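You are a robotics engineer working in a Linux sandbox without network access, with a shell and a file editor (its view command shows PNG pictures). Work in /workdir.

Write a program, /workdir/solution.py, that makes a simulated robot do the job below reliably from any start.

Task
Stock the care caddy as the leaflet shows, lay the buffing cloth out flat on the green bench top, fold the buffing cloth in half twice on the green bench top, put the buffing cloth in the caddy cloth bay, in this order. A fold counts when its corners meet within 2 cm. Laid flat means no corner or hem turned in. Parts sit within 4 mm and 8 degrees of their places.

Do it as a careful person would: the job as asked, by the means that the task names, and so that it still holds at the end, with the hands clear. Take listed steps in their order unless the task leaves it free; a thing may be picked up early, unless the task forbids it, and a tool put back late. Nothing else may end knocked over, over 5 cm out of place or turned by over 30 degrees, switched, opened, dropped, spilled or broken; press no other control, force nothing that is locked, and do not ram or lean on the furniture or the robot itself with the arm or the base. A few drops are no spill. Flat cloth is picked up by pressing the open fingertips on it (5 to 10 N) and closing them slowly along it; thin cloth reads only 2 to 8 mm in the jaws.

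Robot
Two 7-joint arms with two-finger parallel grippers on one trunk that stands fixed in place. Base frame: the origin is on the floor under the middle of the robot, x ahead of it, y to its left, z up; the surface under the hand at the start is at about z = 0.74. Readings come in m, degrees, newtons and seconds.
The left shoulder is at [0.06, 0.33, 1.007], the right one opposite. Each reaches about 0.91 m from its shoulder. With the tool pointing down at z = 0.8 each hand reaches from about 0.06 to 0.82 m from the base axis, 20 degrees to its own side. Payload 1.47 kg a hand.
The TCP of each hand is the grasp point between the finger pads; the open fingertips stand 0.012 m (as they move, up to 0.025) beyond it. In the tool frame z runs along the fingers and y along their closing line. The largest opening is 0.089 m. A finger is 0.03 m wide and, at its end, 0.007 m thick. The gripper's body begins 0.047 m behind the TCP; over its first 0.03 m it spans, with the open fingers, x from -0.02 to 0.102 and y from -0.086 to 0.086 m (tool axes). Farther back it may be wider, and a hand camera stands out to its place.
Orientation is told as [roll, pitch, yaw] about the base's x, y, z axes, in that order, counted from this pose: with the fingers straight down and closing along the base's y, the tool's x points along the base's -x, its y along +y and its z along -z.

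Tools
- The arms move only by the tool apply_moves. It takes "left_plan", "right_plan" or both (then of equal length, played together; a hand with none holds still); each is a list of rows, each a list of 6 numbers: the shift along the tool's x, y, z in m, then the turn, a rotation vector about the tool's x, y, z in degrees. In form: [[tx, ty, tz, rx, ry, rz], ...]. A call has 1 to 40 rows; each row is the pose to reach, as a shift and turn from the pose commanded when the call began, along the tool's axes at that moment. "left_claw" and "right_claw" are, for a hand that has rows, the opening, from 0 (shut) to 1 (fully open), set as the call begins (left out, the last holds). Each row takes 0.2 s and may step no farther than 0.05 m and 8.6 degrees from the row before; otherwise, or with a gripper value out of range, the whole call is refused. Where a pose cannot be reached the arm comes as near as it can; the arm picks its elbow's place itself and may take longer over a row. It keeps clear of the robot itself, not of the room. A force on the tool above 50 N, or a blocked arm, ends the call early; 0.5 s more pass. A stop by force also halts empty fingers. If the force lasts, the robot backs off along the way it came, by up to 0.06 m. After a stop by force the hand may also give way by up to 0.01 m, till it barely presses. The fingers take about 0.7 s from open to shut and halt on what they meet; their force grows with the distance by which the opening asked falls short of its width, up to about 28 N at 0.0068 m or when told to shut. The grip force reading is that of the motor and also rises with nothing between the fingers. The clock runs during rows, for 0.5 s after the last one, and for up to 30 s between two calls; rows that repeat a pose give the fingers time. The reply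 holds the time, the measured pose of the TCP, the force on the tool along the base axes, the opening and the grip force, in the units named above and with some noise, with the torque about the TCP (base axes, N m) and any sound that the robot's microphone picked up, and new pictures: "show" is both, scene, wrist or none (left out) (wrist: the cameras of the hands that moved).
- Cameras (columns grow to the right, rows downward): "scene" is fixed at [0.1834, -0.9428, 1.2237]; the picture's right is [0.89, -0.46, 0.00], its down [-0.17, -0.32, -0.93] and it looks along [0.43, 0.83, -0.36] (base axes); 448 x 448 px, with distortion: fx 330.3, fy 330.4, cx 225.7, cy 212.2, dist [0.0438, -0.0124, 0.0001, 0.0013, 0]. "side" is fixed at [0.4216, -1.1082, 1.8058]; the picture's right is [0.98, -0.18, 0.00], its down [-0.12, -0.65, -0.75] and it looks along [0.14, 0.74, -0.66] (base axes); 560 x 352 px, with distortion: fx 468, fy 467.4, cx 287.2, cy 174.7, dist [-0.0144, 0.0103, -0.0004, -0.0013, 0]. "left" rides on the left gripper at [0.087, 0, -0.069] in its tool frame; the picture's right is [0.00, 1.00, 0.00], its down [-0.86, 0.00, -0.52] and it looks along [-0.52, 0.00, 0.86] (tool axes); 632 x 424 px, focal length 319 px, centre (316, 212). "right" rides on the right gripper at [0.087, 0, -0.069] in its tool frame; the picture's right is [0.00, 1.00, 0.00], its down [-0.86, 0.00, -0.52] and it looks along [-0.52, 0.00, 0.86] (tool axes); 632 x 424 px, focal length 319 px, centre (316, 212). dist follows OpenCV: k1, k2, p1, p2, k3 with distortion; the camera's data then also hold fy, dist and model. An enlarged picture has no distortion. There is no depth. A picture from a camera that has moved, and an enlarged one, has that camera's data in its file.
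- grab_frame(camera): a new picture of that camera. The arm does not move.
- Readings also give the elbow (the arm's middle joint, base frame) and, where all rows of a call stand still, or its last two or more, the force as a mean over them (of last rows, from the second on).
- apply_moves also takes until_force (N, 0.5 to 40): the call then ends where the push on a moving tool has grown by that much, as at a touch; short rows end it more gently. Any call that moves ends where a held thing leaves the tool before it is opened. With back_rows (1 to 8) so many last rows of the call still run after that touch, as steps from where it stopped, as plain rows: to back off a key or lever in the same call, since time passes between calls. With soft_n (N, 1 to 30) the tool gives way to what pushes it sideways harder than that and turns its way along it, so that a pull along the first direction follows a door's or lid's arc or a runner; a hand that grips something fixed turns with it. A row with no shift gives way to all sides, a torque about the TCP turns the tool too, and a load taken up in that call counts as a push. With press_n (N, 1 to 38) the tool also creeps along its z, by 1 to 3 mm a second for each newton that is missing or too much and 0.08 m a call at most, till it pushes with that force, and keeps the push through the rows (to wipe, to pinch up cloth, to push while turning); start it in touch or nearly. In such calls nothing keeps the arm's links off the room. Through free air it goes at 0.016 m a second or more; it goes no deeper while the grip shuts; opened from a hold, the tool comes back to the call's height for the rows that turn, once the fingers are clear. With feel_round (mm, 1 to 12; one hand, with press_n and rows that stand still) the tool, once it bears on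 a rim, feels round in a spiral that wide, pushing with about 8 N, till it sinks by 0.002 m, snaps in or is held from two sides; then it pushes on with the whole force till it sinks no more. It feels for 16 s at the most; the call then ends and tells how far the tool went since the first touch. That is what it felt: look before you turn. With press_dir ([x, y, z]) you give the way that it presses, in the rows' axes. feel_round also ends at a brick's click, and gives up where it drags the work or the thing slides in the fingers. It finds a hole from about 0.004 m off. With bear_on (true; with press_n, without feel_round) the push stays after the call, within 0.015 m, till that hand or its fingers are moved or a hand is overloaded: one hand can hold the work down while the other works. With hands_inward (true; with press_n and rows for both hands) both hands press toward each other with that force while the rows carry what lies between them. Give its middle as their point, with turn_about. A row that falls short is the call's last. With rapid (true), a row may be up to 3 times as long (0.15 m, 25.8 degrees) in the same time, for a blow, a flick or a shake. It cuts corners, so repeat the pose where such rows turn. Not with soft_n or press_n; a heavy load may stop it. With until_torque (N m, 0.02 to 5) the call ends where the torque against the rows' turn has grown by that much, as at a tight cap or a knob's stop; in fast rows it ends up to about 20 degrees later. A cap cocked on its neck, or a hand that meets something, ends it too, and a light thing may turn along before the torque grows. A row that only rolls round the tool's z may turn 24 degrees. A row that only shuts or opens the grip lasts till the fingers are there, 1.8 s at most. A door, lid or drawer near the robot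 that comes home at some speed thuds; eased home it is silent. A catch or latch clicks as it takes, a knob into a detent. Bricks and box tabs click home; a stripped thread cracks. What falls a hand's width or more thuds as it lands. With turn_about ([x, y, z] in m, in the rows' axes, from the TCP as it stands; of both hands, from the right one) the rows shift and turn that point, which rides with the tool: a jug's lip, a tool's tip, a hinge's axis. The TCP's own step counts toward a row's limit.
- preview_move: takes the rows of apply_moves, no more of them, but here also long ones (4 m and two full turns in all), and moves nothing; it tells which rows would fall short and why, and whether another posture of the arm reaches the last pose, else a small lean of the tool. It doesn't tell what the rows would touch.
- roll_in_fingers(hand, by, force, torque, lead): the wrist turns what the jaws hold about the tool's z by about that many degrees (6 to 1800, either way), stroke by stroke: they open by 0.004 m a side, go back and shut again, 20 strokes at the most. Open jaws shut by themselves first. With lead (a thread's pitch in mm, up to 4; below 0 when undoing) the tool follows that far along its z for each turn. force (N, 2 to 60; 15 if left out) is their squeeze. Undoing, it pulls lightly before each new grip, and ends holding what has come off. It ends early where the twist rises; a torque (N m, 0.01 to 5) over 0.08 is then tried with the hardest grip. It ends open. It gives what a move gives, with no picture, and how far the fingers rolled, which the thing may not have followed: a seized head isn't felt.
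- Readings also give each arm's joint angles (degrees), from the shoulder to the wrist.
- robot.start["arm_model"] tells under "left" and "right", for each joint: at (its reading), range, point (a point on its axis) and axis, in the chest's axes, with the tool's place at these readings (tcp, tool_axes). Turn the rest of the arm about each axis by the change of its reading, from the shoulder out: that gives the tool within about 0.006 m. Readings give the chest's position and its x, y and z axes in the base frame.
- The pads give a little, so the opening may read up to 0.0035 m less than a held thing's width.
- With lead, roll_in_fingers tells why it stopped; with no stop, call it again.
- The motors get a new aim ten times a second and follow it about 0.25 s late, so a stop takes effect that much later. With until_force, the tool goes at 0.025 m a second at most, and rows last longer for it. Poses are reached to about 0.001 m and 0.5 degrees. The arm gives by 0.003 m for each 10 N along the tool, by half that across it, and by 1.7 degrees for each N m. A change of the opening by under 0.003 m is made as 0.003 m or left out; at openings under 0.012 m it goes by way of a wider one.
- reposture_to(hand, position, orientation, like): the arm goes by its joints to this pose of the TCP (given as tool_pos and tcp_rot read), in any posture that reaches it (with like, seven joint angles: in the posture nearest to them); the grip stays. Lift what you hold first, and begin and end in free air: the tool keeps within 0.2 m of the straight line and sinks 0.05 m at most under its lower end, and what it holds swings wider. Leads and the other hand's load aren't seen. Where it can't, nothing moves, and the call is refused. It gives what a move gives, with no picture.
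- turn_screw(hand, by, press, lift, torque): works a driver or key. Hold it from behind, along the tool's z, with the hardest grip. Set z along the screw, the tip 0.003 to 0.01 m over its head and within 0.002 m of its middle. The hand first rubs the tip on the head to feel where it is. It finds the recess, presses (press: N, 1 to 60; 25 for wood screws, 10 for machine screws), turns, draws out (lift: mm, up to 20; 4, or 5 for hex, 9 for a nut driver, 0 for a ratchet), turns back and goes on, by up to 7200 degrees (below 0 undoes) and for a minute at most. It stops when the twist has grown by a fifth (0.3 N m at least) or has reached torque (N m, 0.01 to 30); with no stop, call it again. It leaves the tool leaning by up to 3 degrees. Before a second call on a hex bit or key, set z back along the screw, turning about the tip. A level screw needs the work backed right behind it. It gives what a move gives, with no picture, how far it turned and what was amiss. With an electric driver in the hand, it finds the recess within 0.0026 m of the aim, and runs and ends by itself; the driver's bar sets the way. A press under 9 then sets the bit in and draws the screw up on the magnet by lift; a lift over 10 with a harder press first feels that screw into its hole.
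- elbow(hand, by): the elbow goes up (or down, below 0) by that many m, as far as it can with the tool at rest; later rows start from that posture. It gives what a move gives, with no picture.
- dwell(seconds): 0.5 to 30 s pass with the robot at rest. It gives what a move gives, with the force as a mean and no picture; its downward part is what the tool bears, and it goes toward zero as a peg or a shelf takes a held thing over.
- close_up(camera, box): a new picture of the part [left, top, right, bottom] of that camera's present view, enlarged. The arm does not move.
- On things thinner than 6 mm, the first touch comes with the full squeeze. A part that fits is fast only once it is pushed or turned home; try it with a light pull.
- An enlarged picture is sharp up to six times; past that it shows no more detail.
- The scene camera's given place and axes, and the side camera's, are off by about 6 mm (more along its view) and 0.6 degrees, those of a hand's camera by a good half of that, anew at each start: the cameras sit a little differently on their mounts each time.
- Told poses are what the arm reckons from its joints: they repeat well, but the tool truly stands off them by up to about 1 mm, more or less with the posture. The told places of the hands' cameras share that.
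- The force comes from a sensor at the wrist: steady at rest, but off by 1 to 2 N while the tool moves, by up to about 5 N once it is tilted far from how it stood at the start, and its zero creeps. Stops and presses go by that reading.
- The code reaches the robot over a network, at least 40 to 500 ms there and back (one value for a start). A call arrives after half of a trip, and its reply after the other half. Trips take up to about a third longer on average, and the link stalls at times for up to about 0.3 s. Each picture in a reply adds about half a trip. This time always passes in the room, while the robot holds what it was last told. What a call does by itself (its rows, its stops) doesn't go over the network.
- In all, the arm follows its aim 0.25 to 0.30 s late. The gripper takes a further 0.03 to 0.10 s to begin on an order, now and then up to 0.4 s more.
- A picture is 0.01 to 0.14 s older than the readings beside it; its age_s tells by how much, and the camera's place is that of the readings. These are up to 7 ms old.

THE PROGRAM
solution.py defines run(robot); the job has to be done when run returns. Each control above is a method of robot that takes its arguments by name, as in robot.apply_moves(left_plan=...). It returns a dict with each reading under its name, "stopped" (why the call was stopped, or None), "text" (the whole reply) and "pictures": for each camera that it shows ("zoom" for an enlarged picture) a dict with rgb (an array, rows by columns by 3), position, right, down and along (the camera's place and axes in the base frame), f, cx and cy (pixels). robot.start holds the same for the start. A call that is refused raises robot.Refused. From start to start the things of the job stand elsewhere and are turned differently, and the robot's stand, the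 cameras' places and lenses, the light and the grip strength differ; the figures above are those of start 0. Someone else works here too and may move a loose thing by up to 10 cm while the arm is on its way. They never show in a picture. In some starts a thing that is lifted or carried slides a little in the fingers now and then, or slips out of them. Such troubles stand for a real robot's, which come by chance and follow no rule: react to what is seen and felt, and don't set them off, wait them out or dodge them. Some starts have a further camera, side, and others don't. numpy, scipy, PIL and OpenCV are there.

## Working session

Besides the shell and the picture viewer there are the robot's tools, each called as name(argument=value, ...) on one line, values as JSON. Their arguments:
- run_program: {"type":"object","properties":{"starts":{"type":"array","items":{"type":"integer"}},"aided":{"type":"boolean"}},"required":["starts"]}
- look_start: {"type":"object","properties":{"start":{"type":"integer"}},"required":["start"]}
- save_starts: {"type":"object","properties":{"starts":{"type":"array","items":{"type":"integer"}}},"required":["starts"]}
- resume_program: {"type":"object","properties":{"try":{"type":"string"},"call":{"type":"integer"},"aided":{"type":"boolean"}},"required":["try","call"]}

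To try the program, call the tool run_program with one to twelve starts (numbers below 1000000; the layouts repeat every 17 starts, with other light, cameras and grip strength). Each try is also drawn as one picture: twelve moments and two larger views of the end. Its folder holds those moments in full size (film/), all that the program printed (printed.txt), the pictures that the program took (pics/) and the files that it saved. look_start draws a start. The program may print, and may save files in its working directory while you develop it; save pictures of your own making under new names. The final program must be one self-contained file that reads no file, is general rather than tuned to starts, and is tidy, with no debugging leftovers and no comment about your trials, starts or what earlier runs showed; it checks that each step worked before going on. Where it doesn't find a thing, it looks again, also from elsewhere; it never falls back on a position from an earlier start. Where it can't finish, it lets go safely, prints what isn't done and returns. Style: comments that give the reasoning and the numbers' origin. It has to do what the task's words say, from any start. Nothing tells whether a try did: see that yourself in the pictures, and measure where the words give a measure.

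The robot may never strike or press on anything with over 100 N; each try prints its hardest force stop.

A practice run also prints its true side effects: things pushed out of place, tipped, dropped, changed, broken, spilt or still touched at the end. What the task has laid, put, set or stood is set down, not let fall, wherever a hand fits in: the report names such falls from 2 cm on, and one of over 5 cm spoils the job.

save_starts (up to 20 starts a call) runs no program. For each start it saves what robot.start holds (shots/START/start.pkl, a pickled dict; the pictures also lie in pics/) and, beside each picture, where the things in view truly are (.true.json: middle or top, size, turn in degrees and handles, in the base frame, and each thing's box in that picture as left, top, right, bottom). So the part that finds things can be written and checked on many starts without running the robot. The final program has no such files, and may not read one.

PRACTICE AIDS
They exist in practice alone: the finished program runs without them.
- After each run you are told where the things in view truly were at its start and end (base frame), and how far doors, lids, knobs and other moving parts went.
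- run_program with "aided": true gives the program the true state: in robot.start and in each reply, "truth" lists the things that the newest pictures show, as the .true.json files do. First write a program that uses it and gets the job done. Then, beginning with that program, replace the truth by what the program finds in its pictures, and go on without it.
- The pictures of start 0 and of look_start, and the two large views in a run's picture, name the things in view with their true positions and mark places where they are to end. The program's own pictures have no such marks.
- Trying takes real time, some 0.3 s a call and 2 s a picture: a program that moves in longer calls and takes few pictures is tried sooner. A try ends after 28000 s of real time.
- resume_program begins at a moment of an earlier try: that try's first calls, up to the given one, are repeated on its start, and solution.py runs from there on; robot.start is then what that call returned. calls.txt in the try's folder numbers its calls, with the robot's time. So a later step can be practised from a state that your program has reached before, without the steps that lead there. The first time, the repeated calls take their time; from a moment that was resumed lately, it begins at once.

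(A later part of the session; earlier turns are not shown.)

View /workdir/v/a.png

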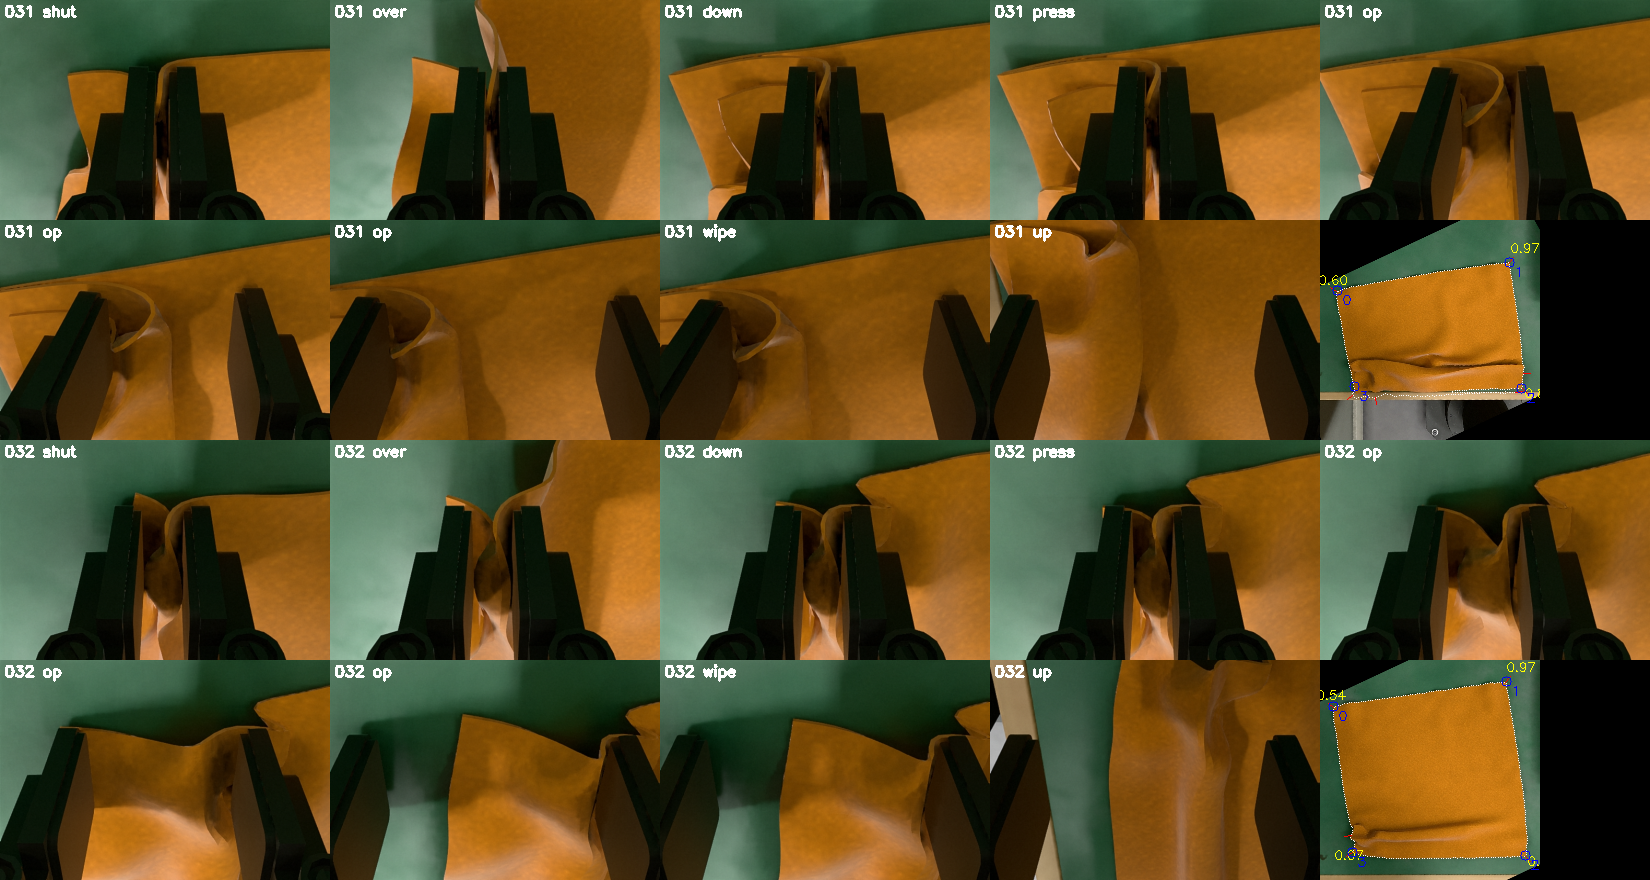

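```bash
cd /workdir; ls; ls dev; wc -l dev/[a-h]_*.py; cat mk.sh; cat dev/a_motion.py
```

```text
__pycache__
dev
dev_bak1
dev_bak2
mk.sh
pics
runs
shots
solution.py
start0
summ.py
v
a_motion.py
b_view.py
both.sh
c1.py
c_find.py
d_bench.py
dbg.py
e1.py
e2.py
e3.py
e3h.py
e4.py
e5.py
e_stock.py
ed.py
f_cloth.py
fake.py
fitik.py
g_cloth.py
h_run.py
kin0.py
ld.py
lib0.py
mkres.py
quiet.py
r1.py
r2.py
res.py
show.py
story.py
t_br.py
t_cad.py
t_cal.py
t_col.py
t_col2.py
t_find.py
t_heap.py
t_ih.py
t_item.py
t_item2.py
t_kin.py
t_l.py
t_l2.py
t_l3.py
t_lay.py
t_m.py
t_o.py
t_plan.py
t_prof.py
t_prof2.py
t_rect.py
t_s.py
t_v.py
t_who.py
t_why.py
t_why2.py
t_wood.py
t_ws.py
wr.py
x0.py
x1.py
x10.py
x11.py
x2.py
x3.py
x4.py
x5.py
x6.py
x7.py
x8.py
x9.py
   410 dev/a_motion.py
   208 dev/b_view.py
   465 dev/c_find.py
   239 dev/d_bench.py
   319 dev/e_stock.py
   128 dev/f_cloth.py
   437 dev/g_cloth.py
    15 dev/h_run.py
  2221 total
#!/bin/sh
cd /workdir/dev && cat [a-h]_*.py dbg.py "$@" > ../solution.py && python3 -m py_compile ../solution.py && wc -l ../solution.py
import itertools

import cv2
import numpy as np
from scipy import ndimage, optimize
from scipy.spatial.distance import cdist
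from scipy.spatial.transform import Rotation

HANDS = ("left", "right")
OTHER = {"left": "right", "right": "left"}
UP = np.array([0.0, 0.0, 1.0])
BENCH = 0.74                                # height of the bench top, as given

# ---------------------------------------------------------------------------
# The hand, from the robot's description
# ---------------------------------------------------------------------------
FINGERS_DOWN = np.diag([-1.0, 1.0, -1.0])   # tool axes at roll = pitch = yaw = 0
FULL_OPENING = 0.089
CAMERA_AT = np.array([0.087, 0.0, -0.069])  # in the tool's frame


class Failed(Exception):
    """A step could not be done; the text says which."""


def tip_length(opening):
    """How far the fingertips stand beyond the TCP. They swing on links, from
    0.012 m when open to 0.025 m (the values between: touched on the bench)."""
    return float(np.interp(opening, [0.0, 0.022, 0.044, 0.067, 0.089],
                           [0.0242, 0.025, 0.0237, 0.0195, 0.012]))


def hand_boxes(opening):
    """The hand as boxes (two corners each, tool frame), measured in pictures
    of one hand taken by the other. The first ten are the fingers and their links."""
    tip, pad = tip_length(opening), opening / 2
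    finger = [(0.0, 0.008, 0.008), (0.008, 0.040, 0.014), (0.040, 0.052, 0.024),
              (0.052, 0.064, 0.033), (0.064, 0.095, 0.044)]     # from and to (behind the tip), thickness
    boxes = [[(-0.016, side * pad, tip - end), (0.016, side * (pad + thick), tip - start)]
             for side in (1, -1) for start, end, thick in finger]
    boxes += [[(-0.024, -0.053, -0.100), (0.030, 0.053, -0.047)],     # body
              [(-0.038, -0.053, -0.190), (0.038, 0.053, -0.100)],
              [(-0.058, -0.016, -0.122), (-0.030, 0.016, -0.080)],    # box on its back
              [(0.030, -0.006, -0.130), (0.075, 0.006, -0.090)],      # the camera and its stalk
              [(0.073, -0.016, -0.100), (0.112, 0.016, -0.063)]]
    return np.array(boxes)


def box_points(box, spacing):
    """Points on a box's faces, corners included, at most `spacing` apart."""
    counts = np.ceil(np.abs(box[1] - box[0]) / spacing).astype(int) + 1
    index = np.indices(counts).reshape(3, -1).T
    index = index[((index == 0) | (index == counts - 1)).any(1)]
    return box[0] + index / (counts - 1) * (box[1] - box[0])


def hand_points(opening, spacing=0.011):
    return np.vstack([box_points(box, spacing) for box in hand_boxes(opening)])


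class Block:
    """An obstacle: a box whose upright edges are rounded by `radius`, so also a cylinder."""

    def __init__(self, centre, axes, half, radius=0.0):
        self.centre, self.axes, self.half, self.radius = centre, axes, np.array(half), radius

    def points(self):
        return self.centre + box_points(np.array([-self.half, self.half]), 0.05) @ self.axes.T

    def distance(self, points):
        beyond = np.maximum(np.abs((points - self.centre) @ self.axes) - self.half, 0)
        sideways = np.maximum(np.hypot(beyond[..., 0], beyond[..., 1]) - self.radius, 0)
        return np.hypot(sideways, beyond[..., 2])


def turn(axis, angle):
    """Rotation matrix about a unit axis, angle in radians (Rodrigues)."""
    x, y, z = axis
    cross = np.array([[0, -z, y], [z, 0, -x], [-y, x, 0]])
    return np.eye(3) + np.sin(angle) * cross + (1 - np.cos(angle)) * cross @ cross


def rotvec(matrix):
    return Rotation.from_matrix(matrix).as_rotvec()


def heading(degrees):
    """Level unit vector at that angle from the base's x."""
    return np.array([np.cos(np.radians(degrees)), np.sin(np.radians(degrees)), 0.0])


def bearing(vector):
    return float(np.degrees(np.arctan2(vector[1], vector[0])))


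def wrap(degrees, period=360.0):
    return (degrees + period / 2) % period - period / 2


def unit(vector):
    return np.asarray(vector, float) / max(np.linalg.norm(vector), 1e-9)


def at(xy, z):
    return np.array([xy[0], xy[1], z], float)


def attitude(yaw, lean=0.0, toward=0.0):
    """Tool axes: fingers down, turned by yaw, then leant so that the tips
    swing by `lean` degrees toward the heading `toward`."""
    return (turn(np.cross(heading(toward), UP), np.radians(lean))
            @ turn(UP, np.radians(yaw)) @ FINGERS_DOWN)


# ---------------------------------------------------------------------------
# Kinematics. The robot does not keep its arms off the room, so every path is
# first played through on this model.
# ---------------------------------------------------------------------------
class Chain:
    """One arm, built from robot.start["arm_model"]."""

    HAND = hand_points(0.06, spacing=0.035)

    def __init__(self, model, chest):
        self.zero = np.radians(model["at"])
        self.limits = np.radians(model["range"])
        self.points = np.array(model["point"]) + chest
        self.axes = np.array([unit(a) for a in model["axis"]])
        self.tcp = np.array(model["tcp"]) + chest
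        self.tool = np.array(model["tool_axes"]).T
        self.shoulder = self.points[0]

    def forward(self, q):
        """TCP, tool axes, and each joint's point and axis at the angles q."""
        rot, shift = np.eye(3), np.zeros(3)
        points, axes = np.empty((7, 3)), np.empty((7, 3))
        for i in range(7):
            points[i] = rot @ self.points[i] + shift
            axes[i] = rot @ self.axes[i]
            rot = rot @ turn(self.axes[i], q[i] - self.zero[i])
            shift = points[i] - rot @ self.points[i]
        return rot @ self.tcp + shift, rot @ self.tool, points, axes

    @staticmethod
    def swivel(points):
        """Angle of the elbow about the line shoulder-wrist; 0 is on top, and
        it grows toward the robot's left."""
        line = unit(points[4] - points[0])
        left = unit(np.cross(UP, line))
        elbow = points[3] - points[0]
        return np.arctan2(elbow @ left, elbow @ np.cross(line, left))

    def solve(self, q, pos, rot, swivel=None, rounds=8):
        """Joint angles for a pose by least-norm steps from q, which is how
        the robot itself picks its elbow. None if the pose is not reached."""
        q = np.array(q, float)
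        for _ in range(rounds):
            p, r, points, axes = self.forward(q)
            error = np.r_[pos - p, rotvec(rot @ r.T)]
            jac = np.vstack([np.cross(axes, p - points).T, axes.T])
            if swivel is not None:
                now = self.swivel(points)
                slope = [(self.swivel(self.forward(q + 1e-4 * e)[2]) - now) / 1e-4
                         for e in np.eye(7)]
                jac = np.vstack([jac, 0.2 * np.array(slope)])
                error = np.r_[error, 0.2 * (swivel - now)]
            if np.abs(error).max() < 3e-4:
                return q
            step = jac.T @ np.linalg.solve(jac @ jac.T + 1e-5 * np.eye(len(error)), error)
            q += step * min(1.0, 0.4 / np.abs(step).max())
        return None

    def posture(self, pos, rot, swivel):
        """Joint angles with the elbow above, swung by `swivel` (radians)."""
        azimuth = np.radians(bearing(pos - self.shoulder))
        sense = self.axes[0][2]        # the left arm counts its odd joints the other way
        side = np.sign(swivel)
        seed = np.array([sense * (azimuth + 1.3 * side), 0.5 * abs(side),
                         -sense * 1.3 * side, 1.9, 0.0, 1.2, 0.0])
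        r = self.forward(seed)[1]
        seed[6] = sense * np.arctan2(rot[:, 0] @ r[:, 1], rot[:, 0] @ r[:, 0])
        q = self.solve(seed, pos, rot, swivel, rounds=40)
        if q is None:
            return None
        q[0::2] = wrap(q[0::2], 2 * np.pi)
        return q

    def spheres(self, q):
        """Centres and radii of spheres round the links and on the hand. The
        housings at the elbow stand 0.115 m out to one side, those at the wrist 0.08 m."""
        p, r, points, axes = self.forward(q)
        elbow, wrist = points[3], points[4]
        housing = elbow + 0.07 * axes[3]
        arm = [elbow, housing, points[2], 0.6 * housing + 0.4 * wrist, 0.3 * elbow + 0.7 * wrist,
               wrist + 0.035 * axes[5], wrist - 0.035 * axes[5], points[6]]
        return (np.vstack([arm, p - 0.21 * r[:, 2], p + self.HAND @ r.T]),
                np.r_[np.full(9, 0.048), np.zeros(len(self.HAND))])


def between(start, goal, share, spin):
    """The pose part of the way from start to goal. `spin` adds whole turns
    about the fingers' axis, to go round the way that joint 7 has room for."""
    (p0, r0), (p1, r1) = start, goal
    axis = np.cross(r0[:, 2], r1[:, 2])
    swing = np.arctan2(np.linalg.norm(axis), r0[:, 2] @ r1[:, 2])
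    axis = unit(axis)
    rest = (turn(axis, swing) @ r0).T @ r1
    twist = np.arctan2(rest[1, 0], rest[0, 0]) + 2 * np.pi * spin
    return (p0 + share * (p1 - p0), turn(axis, share * swing) @ r0 @ turn(UP, share * twist),
            np.degrees(np.hypot(swing, twist)))


class Rig:
    """The robot, moved by poses in the base frame."""

    # Swivels of the elbows to choose from, the usual one first. The left elbow leans inward, away
    # from the wall, and so far that the upper arm does not pass the upright, where it could flip.
    SWIVELS = {"left": np.radians([-30, -45, -60, -15, -75, 20, 40]), "right": np.radians([0, -25, -50, 20])}
    # Room kept to the joints' ends (degrees): near them the robot swings its elbow.
    MARGIN = np.radians([[12, 12, 12, 22, 12, 12, 35], [12, 12, 12, 10, 12, 12, 35]])

    def __init__(self, robot):
        self.robot = robot
        self.now = robot.start
        chest = np.array(robot.start["chest position"])
        self.chain = {h: Chain(robot.start["arm_model"][h], chest) for h in HANDS}
        self.mount = {h: np.zeros(6) for h in HANDS}   # the cameras' errors, once measured
        self.light = {}                                # the green top's colour in each
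        self.wall_y = None
        self.obstacles = []      # Blocks that the whole arm keeps off

    def call(self, name, **args):
        reply = getattr(self.robot, name)(**args)
        if "left_tool_pos" in reply:
            self.now = reply
        return reply

    def pose(self, hand):
        rot = Rotation.from_euler("xyz", self.now[hand + "_tcp_rot"], degrees=True)
        return np.array(self.now[hand + "_tool_pos"]), rot.as_matrix() @ FINGERS_DOWN

    def joints(self):
        return {h: np.radians(self.now[h + "_joint angles"]) for h in HANDS}

    def opening(self, hand):
        return self.now[hand + "_gripper_width"]

    # -- planning -------------------------------------------------------------
    def room(self, joints, hands):
        """The least distance of these arms from the wall, the obstacles and the other arm. The
        robot itself halts where a link comes within 0.03 m of the other arm, so that much is taken off."""
        spheres = {h: self.chain[h].spheres(joints[h]) for h in HANDS}
        (left, left_radii), (right, right_radii) = spheres.values()
        link = (left_radii[:, None] + right_radii) > 0
        least = (cdist(left, right) - left_radii[:, None] - right_radii - np.where(link, 0.035, 0.012)).min()
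        for centres, radii in (spheres[h] for h in hands):
            if self.wall_y is not None:
                least = min(least, (self.wall_y - centres[:, 1] - radii).min())
            for block in self.obstacles:
                least = min(least, (block.distance(centres) - radii).min())
        return least

    def slack(self, joints, hands):
        """The least room that any joint has beyond its margin (radians). An upper arm that
        comes upright with the elbow bent sideways can flip over, so that counts as an end too."""
        least = np.inf
        for q, limits in ((joints[h], self.chain[h].limits) for h in hands):
            upright = max(abs(q[1]) - np.radians(15), 0.6 - abs(np.sin(q[2])))
            least = min(least, upright, (np.array([q - limits[:, 0], limits[:, 1] - q]) - self.MARGIN).min())
        return least

    def follow(self, joints, rows, lenient=False):
        """Joint angles after the hands' rows, or None if an arm falls short or comes
        too near a joint's end or an obstacle (unless it is leaving). What was planned
        is done leniently, as an elbow is never quite where the plan had it."""
        slack = min(self.slack(joints, rows) - 0.03, 0) - 0.12 * lenient
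        room = min(self.room(joints, rows) - 0.004, 0.008) - 0.004 * lenient
        joints = dict(joints)
        for poses in zip(*rows.values()):
            for hand, pose in zip(rows, poses):
                joints[hand] = self.chain[hand].solve(joints[hand], *pose)
                if joints[hand] is None:
                    return None
            if self.slack(joints, rows) < slack or self.room(joints, rows) < room:
                return None
        return joints

    def way(self, paths, joints=None, lenient=False):
        """The whole turns about the fingers (see `between`) with which the hands get along
        their paths, and the joint angles then; None for both if they can't."""
        joints = joints or self.joints()
        starts = {h: self.chain[h].forward(joints[h])[:2] for h in paths}
        for turns in itertools.product((0, 1, -1), repeat=len(paths)):
            spins = dict(zip(paths, turns))
            end = self.follow(joints, self.rows(starts, paths, 0.05, 12.0, spins), lenient)
            if end is not None:
                return spins, end
        return None, None

    def postures(self, poses, choices=None, room=0.012):
        """One after another, the joint angles that put these hands at their poses with that much room."""
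        found = {h: {} for h in poses}
        orders = itertools.product(*(range(len(self.SWIVELS[h][:choices])) for h in poses))
        for order in sorted(orders, key=sum):
            joints = self.joints()
            for hand, i in zip(poses, order):
                if i not in found[hand]:
                    found[hand][i] = self.chain[hand].posture(*poses[hand], self.SWIVELS[hand][i])
                joints[hand] = found[hand][i]
                if found[hand].get(0) is None:      # out of reach, whatever the elbow does
                    return
            if all(q is not None for q in joints.values()):
                if self.slack(joints, poses) >= 0 and self.room(joints, poses) >= room:
                    yield joints

    def rehearsals(self, paths, choices=None, room=0.012):
        """One after another, the joint angles at the paths' first poses from which the hands get through the rest."""
        starts = {h: path[0] for h, path in paths.items()}
        rows = self.rows(starts, {h: path[1:] for h, path in paths.items()}, 0.06, 15.0)
        return (joints for joints in self.postures(starts, choices, room) if self.follow(joints, rows) is not None)

    def rehearse(self, paths, choices=None):
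        return next(self.rehearsals(paths, choices), None)

    def fits(self, hand, poses):
        """Whether the hand, in its usual posture, can go through these poses."""
        return self.rehearse({hand: poses}, choices=1) is not None

    @staticmethod
    def rows(starts, paths, step, degrees, spins=None):
        """The hands' paths, cut alike into rows of at most step and degrees."""
        here = dict(starts)
        rows = {h: [] for h in paths}
        for i in range(len(next(iter(paths.values())))):
            spin = {h: spins[h] if spins and i == 0 else 0 for h in paths}
            count = max(max(np.linalg.norm(paths[h][i][0] - here[h][0]) / step,
                            between(here[h], paths[h][i], 0, spin[h])[2] / degrees) for h in paths)
            count = max(1, int(np.ceil(count)))
            for h in paths:
                rows[h] += [between(here[h], paths[h][i], k / count, spin[h])[:2]
                            for k in range(1, count + 1)]
                here[h] = paths[h][i]
        return rows

    # -- moving ---------------------------------------------------------------
    def play(self, paths, step=0.04, degrees=8.0, hold=0, grip=None, anyway=False, **options):
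        """Move the hands together through their lists of (position, axes).
        `anyway` is for short moves that must not be refused, such as letting go and lifting off."""
        spins = self.way(paths)[0] or self.way(paths, lenient=True)[0]
        if spins is None and not anyway:
            raise Failed(f"there is no clear way for the {' and '.join(paths)} arm")
        starts = {h: self.pose(h) for h in paths}
        rows = {h: r + r[-1:] * hold for h, r in self.rows(starts, paths, step, degrees, spins).items()}
        for first in range(0, len(next(iter(rows.values()))), 40):
            for h in paths:
                pos, rot = starts[h]
                part = rows[h][first:first + 40]
                options[h + "_plan"] = [np.r_[(p - pos) @ rot, np.degrees(rotvec(rot.T @ r))].tolist()
                                        for p, r in part]
                if grip is not None:
                    options[h + "_claw"] = float(np.clip(grip / FULL_OPENING, 0, 1))
                starts[h] = part[-1]
            reply = self.call("apply_moves", **options)
            if reply["stopped"]:
                break
        return reply

    def go(self, hand, pos, rot=None, **options):
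        rot = self.pose(hand)[1] if rot is None else rot
        return self.play({hand: [(np.asarray(pos, float), rot)]}, **options)

    def grip(self, hands, opening, rows=1, **options):
        """Set the opening (m) with the arms at rest."""
        for h in [hands] if isinstance(hands, str) else hands:
            options[h + "_plan"] = [[0.0] * 6] * rows
            options[h + "_claw"] = float(np.clip(opening / FULL_OPENING, 0, 1))
        return self.call("apply_moves", **options)

    def swing_elbow(self, hand, goal=None, tolerance=8.0):
        """Bring the elbow to where it is at the joint angles `goal`, or to its usual place. The robot
        goes there by its joints; in steps of 25 degrees that leaves the tool where it is."""
        chain, (pos, rot), joints = self.chain[hand], self.pose(hand), self.joints()
        now = chain.swivel(chain.forward(joints[hand])[2])
        swivel = self.SWIVELS[hand][0] if goal is None else chain.swivel(chain.forward(goal)[2])
        last = chain.posture(pos, rot, swivel)
        if last is None or np.abs(last - joints[hand]).max() < np.radians(tolerance):
            return
        if self.slack({**joints, hand: last}, [hand]) < -0.2 or self.room({**joints, hand: last}, [hand]) < 0:
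            return
        count = int(np.ceil(abs(swivel - now) / np.radians(25) + 1e-6))
        for value in np.linspace(now, swivel, count + 1)[1:]:
            q = chain.posture(pos, rot, value)
            try:
                if q is not None:
                    self.call("reposture_to", hand=hand, position=pos.tolist(),
                              orientation=list(self.now[hand + "_tcp_rot"]), like=np.degrees(q).tolist())
            except self.robot.Refused:
                return

    def prepare(self, paths):
        """Swing the elbows, if need be, so that the hands get along these paths. False if they can't."""
        if self.way(paths)[0] is not None:
            return True
        room = min(self.room(self.joints(), paths) - 0.004, 0.012)
        for joints in itertools.islice(self.rehearsals({h: [self.pose(h)] + p for h, p in paths.items()}, room=room), 3):
            for hand in paths:
                self.swing_elbow(hand, joints[hand], 2.0)
            if self.way(paths)[0] is not None:
                return True
        return self.way(paths, lenient=True)[0] is not None
```

```bash
cd /workdir; cat dev/f_cloth.py
```

```text
# ---------------------------------------------------------------------------
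# The cloth as seen from above
# ---------------------------------------------------------------------------
SIDE = 0.294        # the cloth is a square of this side (measured in pictures)


def cross2(a, b):
    return a[..., 0] * b[..., 1] - a[..., 1] * b[..., 0]


class Tip:
    """A point that sticks out of the outline. `inward` halves its angle, and
    `merit` is near 1 for one of the cloth's own corners that lies flat and alone."""

    def __init__(self, point, inward, angle, merit):
        self.point, self.inward, self.angle, self.merit = point, inward, angle, merit


class Outline:
    """The cloth's outline on the level z: `points` run round it 1 mm apart, counter-clockwise."""

    CELL = 0.001

    def __init__(self, view, pixels, mask, z):
        self.view, self.pixels, self.z = view, pixels, z
        self.sight = cv2.erode(mask, np.ones((5, 5)), borderValue=0)
        rim = max(cv2.findContours(pixels, cv2.RETR_EXTERNAL, cv2.CHAIN_APPROX_NONE)[0], key=len)[:, 0]
        self.whole = view.sample(self.sight, rim).min() > 0.5
        points = ndimage.gaussian_filter1d(view.onto(rim, z)[:, :2], 1.0, axis=0, mode="wrap")
        self.area = cross2(points, np.roll(points, -1, 0)).sum() / 2
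        points, self.area = points[::1 if self.area > 0 else -1], abs(self.area)
        closed = np.vstack([points, points[:1]])
        run = np.r_[0, np.cumsum(np.linalg.norm(np.diff(closed, axis=0), axis=1))]
        steps = np.arange(0, run[-1], self.CELL)
        self.points = np.stack([np.interp(steps, run, closed[:, i]) for i in (0, 1)], 1)
        self.middle = at((self.points.min(0) + self.points.max(0)) / 2, z)
        moments = cv2.moments(self.points.astype(np.float32) * 1000)
        self.centre = np.array([moments["m10"] / moments["m00"] / 1000, moments["m01"] / moments["m00"] / 1000, z])

    @staticmethod
    def paint(view, mask, wood):
        """The cloth's pixels, or None. Its rounded edges shine pale, so the orange is grown by a little
        into whatever is redder than green. The caddy's `wood` has the same hue, but not half the colour."""
        red, green, blue = cv2.split(view.smooth)
        orange = (view.hue > 14) & (view.hue < 40) & (view.saturation > 0.52) & (mask > 0.5)
        pure = orange & (view.saturation > 0.8) & (red - blue > 0.9)
        if not pure.any():
            return None
        orange &= ~wood | ((view.saturation > 0.7) & (red - blue > 0.55 * np.median((red - blue)[pure])))
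        orange = cv2.morphologyEx(orange.astype(np.uint8), cv2.MORPH_OPEN, np.ones((3, 3)))
        reach = 2 * int(view.f / 110) + 1
        pixels = orange | (cv2.dilate(orange, np.ones((reach, reach))) & (red > 1.1 * green) & (mask > 0.5) & ~wood)
        count, labels, stats, _ = cv2.connectedComponentsWithStats(pixels)
        if count < 2 or stats[1:, cv2.CC_STAT_AREA].max() < (view.f / 15) ** 2:
            return None
        return ndimage.binary_fill_holes(labels == 1 + np.argmax(stats[1:, cv2.CC_STAT_AREA])).astype(np.uint8)

    def covers(self, points):
        return self.view.sample(self.pixels.astype(np.float32), self.view.project(points))

    def bite(self, point, closing, opening):
        """The place nearest to the point where fingers that close along that heading
        stand wholly on the cloth (they are 7 mm thick and 30 mm wide); or None."""
        along, across = (opening / 2 + 0.011) * heading(closing), heading(closing + 90)
        probes = np.array([a * along + b * across for a, b in
                           ((1, 0.005), (1, -0.005), (-1, 0.005), (-1, -0.005), (0, 0.015), (0, -0.015))])
        places = at(point, self.z) + level_grid((-0.07, -0.07), (0.07, 0.07), 0.0015, 0).reshape(-1, 3)
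        places = places[self.covers(places[:, None] + probes).min(1) > 0.5]
        return places[np.argmin(np.linalg.norm(places - point, axis=1))] if len(places) else None

    def creased(self, point, radius=0.018):
        """The share of the cloth round this point that is a hem or crease lying over other cloth. There
        the brightness changes by over 3 % in a millimetre; on smooth cloth by half that at most."""
        patch = self.view.project(point + level_grid((-radius,) * 2, (radius,) * 2, 0.0005, 0))
        bright = cv2.GaussianBlur(self.view.sample(self.view.log, patch)[..., :2].mean(2), (0, 0), 1.4)
        inner = cv2.erode(self.view.sample(self.pixels, patch), cv2.getStructuringElement(cv2.MORPH_ELLIPSE, (13, 13)))
        return ((np.hypot(*np.gradient(bright)) > 0.015) * inner).sum() / max(inner.sum(), 400)

    def tips(self):
        """Every bulge of the outline. An own corner has straight hems that meet sharply at a
        right angle, and no crease close by; where a fold ends, the outline is rounded."""
        points, count = self.points, len(self.points)
        back, ahead = np.roll(points, 9, 0) - points, np.roll(points, -9, 0) - points
        angles = np.degrees(np.arctan2(cross2(ahead, back), (ahead * back).sum(1))) % 360
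        sharpest = (angles == ndimage.minimum_filter1d(angles, 17, mode="wrap")) & (angles < 152)
        tips = []
        clear = self.view.sample(self.sight, self.view.project(np.c_[points, np.full(count, self.z)])) > 0.99
        for i in np.flatnonzero(sharpest & ndimage.minimum_filter1d(clear, 21, mode="wrap")):
            ways, feet, bends = [], [], []
            for sense in (1, -1):
                hem = points[(i + sense * np.arange(3, 20)) % count]
                _, spread, axes = np.linalg.svd(hem - hem.mean(0))
                ways.append(axes[0] * np.sign(axes[0] @ (hem[-1] - hem[0])))
                feet.append(hem.mean(0))
                bends.append(spread[1] / np.sqrt(len(hem)))
            angle = np.degrees(np.arctan2(cross2(*ways), ways[0] @ ways[1])) % 360
            inward = at(turn(UP, np.radians(angle / 2))[:2, :2] @ ways[0], 0)
            meet = feet[0] + ways[0] * cross2(feet[1] - feet[0], ways[1]) / max(cross2(*ways), 0.2)
            blunt = np.linalg.norm(points - meet, axis=1).min()
            creased = self.creased(at(points[i], self.z) + 0.018 * inward)
            merit = np.exp(-((angle - 90) / 25) ** 2 - (max(blunt - 0.0012, 0) / 0.0015) ** 2
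                           - (max(bends) / 0.0008) ** 2 - (creased / 0.15) ** 2)
            tip = Tip(at(meet if blunt < 0.003 else points[i], self.z), inward, angle, merit)
            tip.info = blunt, max(bends), creased
            tips.append(tip)
        return tips

    def quadrangle(self):
        """The four corners of the quadrangle that follows the outline best, in its
        order, and how far from it the outline strays at most."""
        hull = cv2.convexHull(self.points.astype(np.float32))
        corners = cv2.boxPoints(cv2.minAreaRect(hull)).astype(float)
        corners = corners[::1 if cross2(corners[1] - corners[0], corners[2] - corners[1]) > 0 else -1]
        for _ in range(3):
            ways = np.array([unit(b - a) for a, b in zip(corners, np.roll(corners, -1, 0))])
            nearest = np.argmin(np.abs(cross2(ways, self.points[:, None] - corners)), 1)
            if np.bincount(nearest, minlength=4).min() < 20:
                return np.c_[corners, np.full(4, self.z)], 1.0
            lines = [cv2.fitLine(self.points[nearest == k].astype(np.float32) * 1000, cv2.DIST_HUBER, 0, 0.01, 0.01)[:, 0]
                     for k in range(4)]
            corners = np.array([a[2:] + a[:2] * cross2(b[2:] - a[2:], b[:2]) / cross2(a[:2], b[:2])
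                                for a, b in zip(np.roll(lines, 1, 0), lines)], float) / 1000
        ways = np.array([unit(b - a) for a, b in zip(corners, np.roll(corners, -1, 0))])
        stray = np.abs(cross2(ways, self.points[:, None] - corners)).min(1).max()
        missing = np.linalg.norm(self.points[:, None] - corners, axis=2).min(0).max()
        return np.c_[corners, np.full(4, self.z)], max(stray, missing)
```

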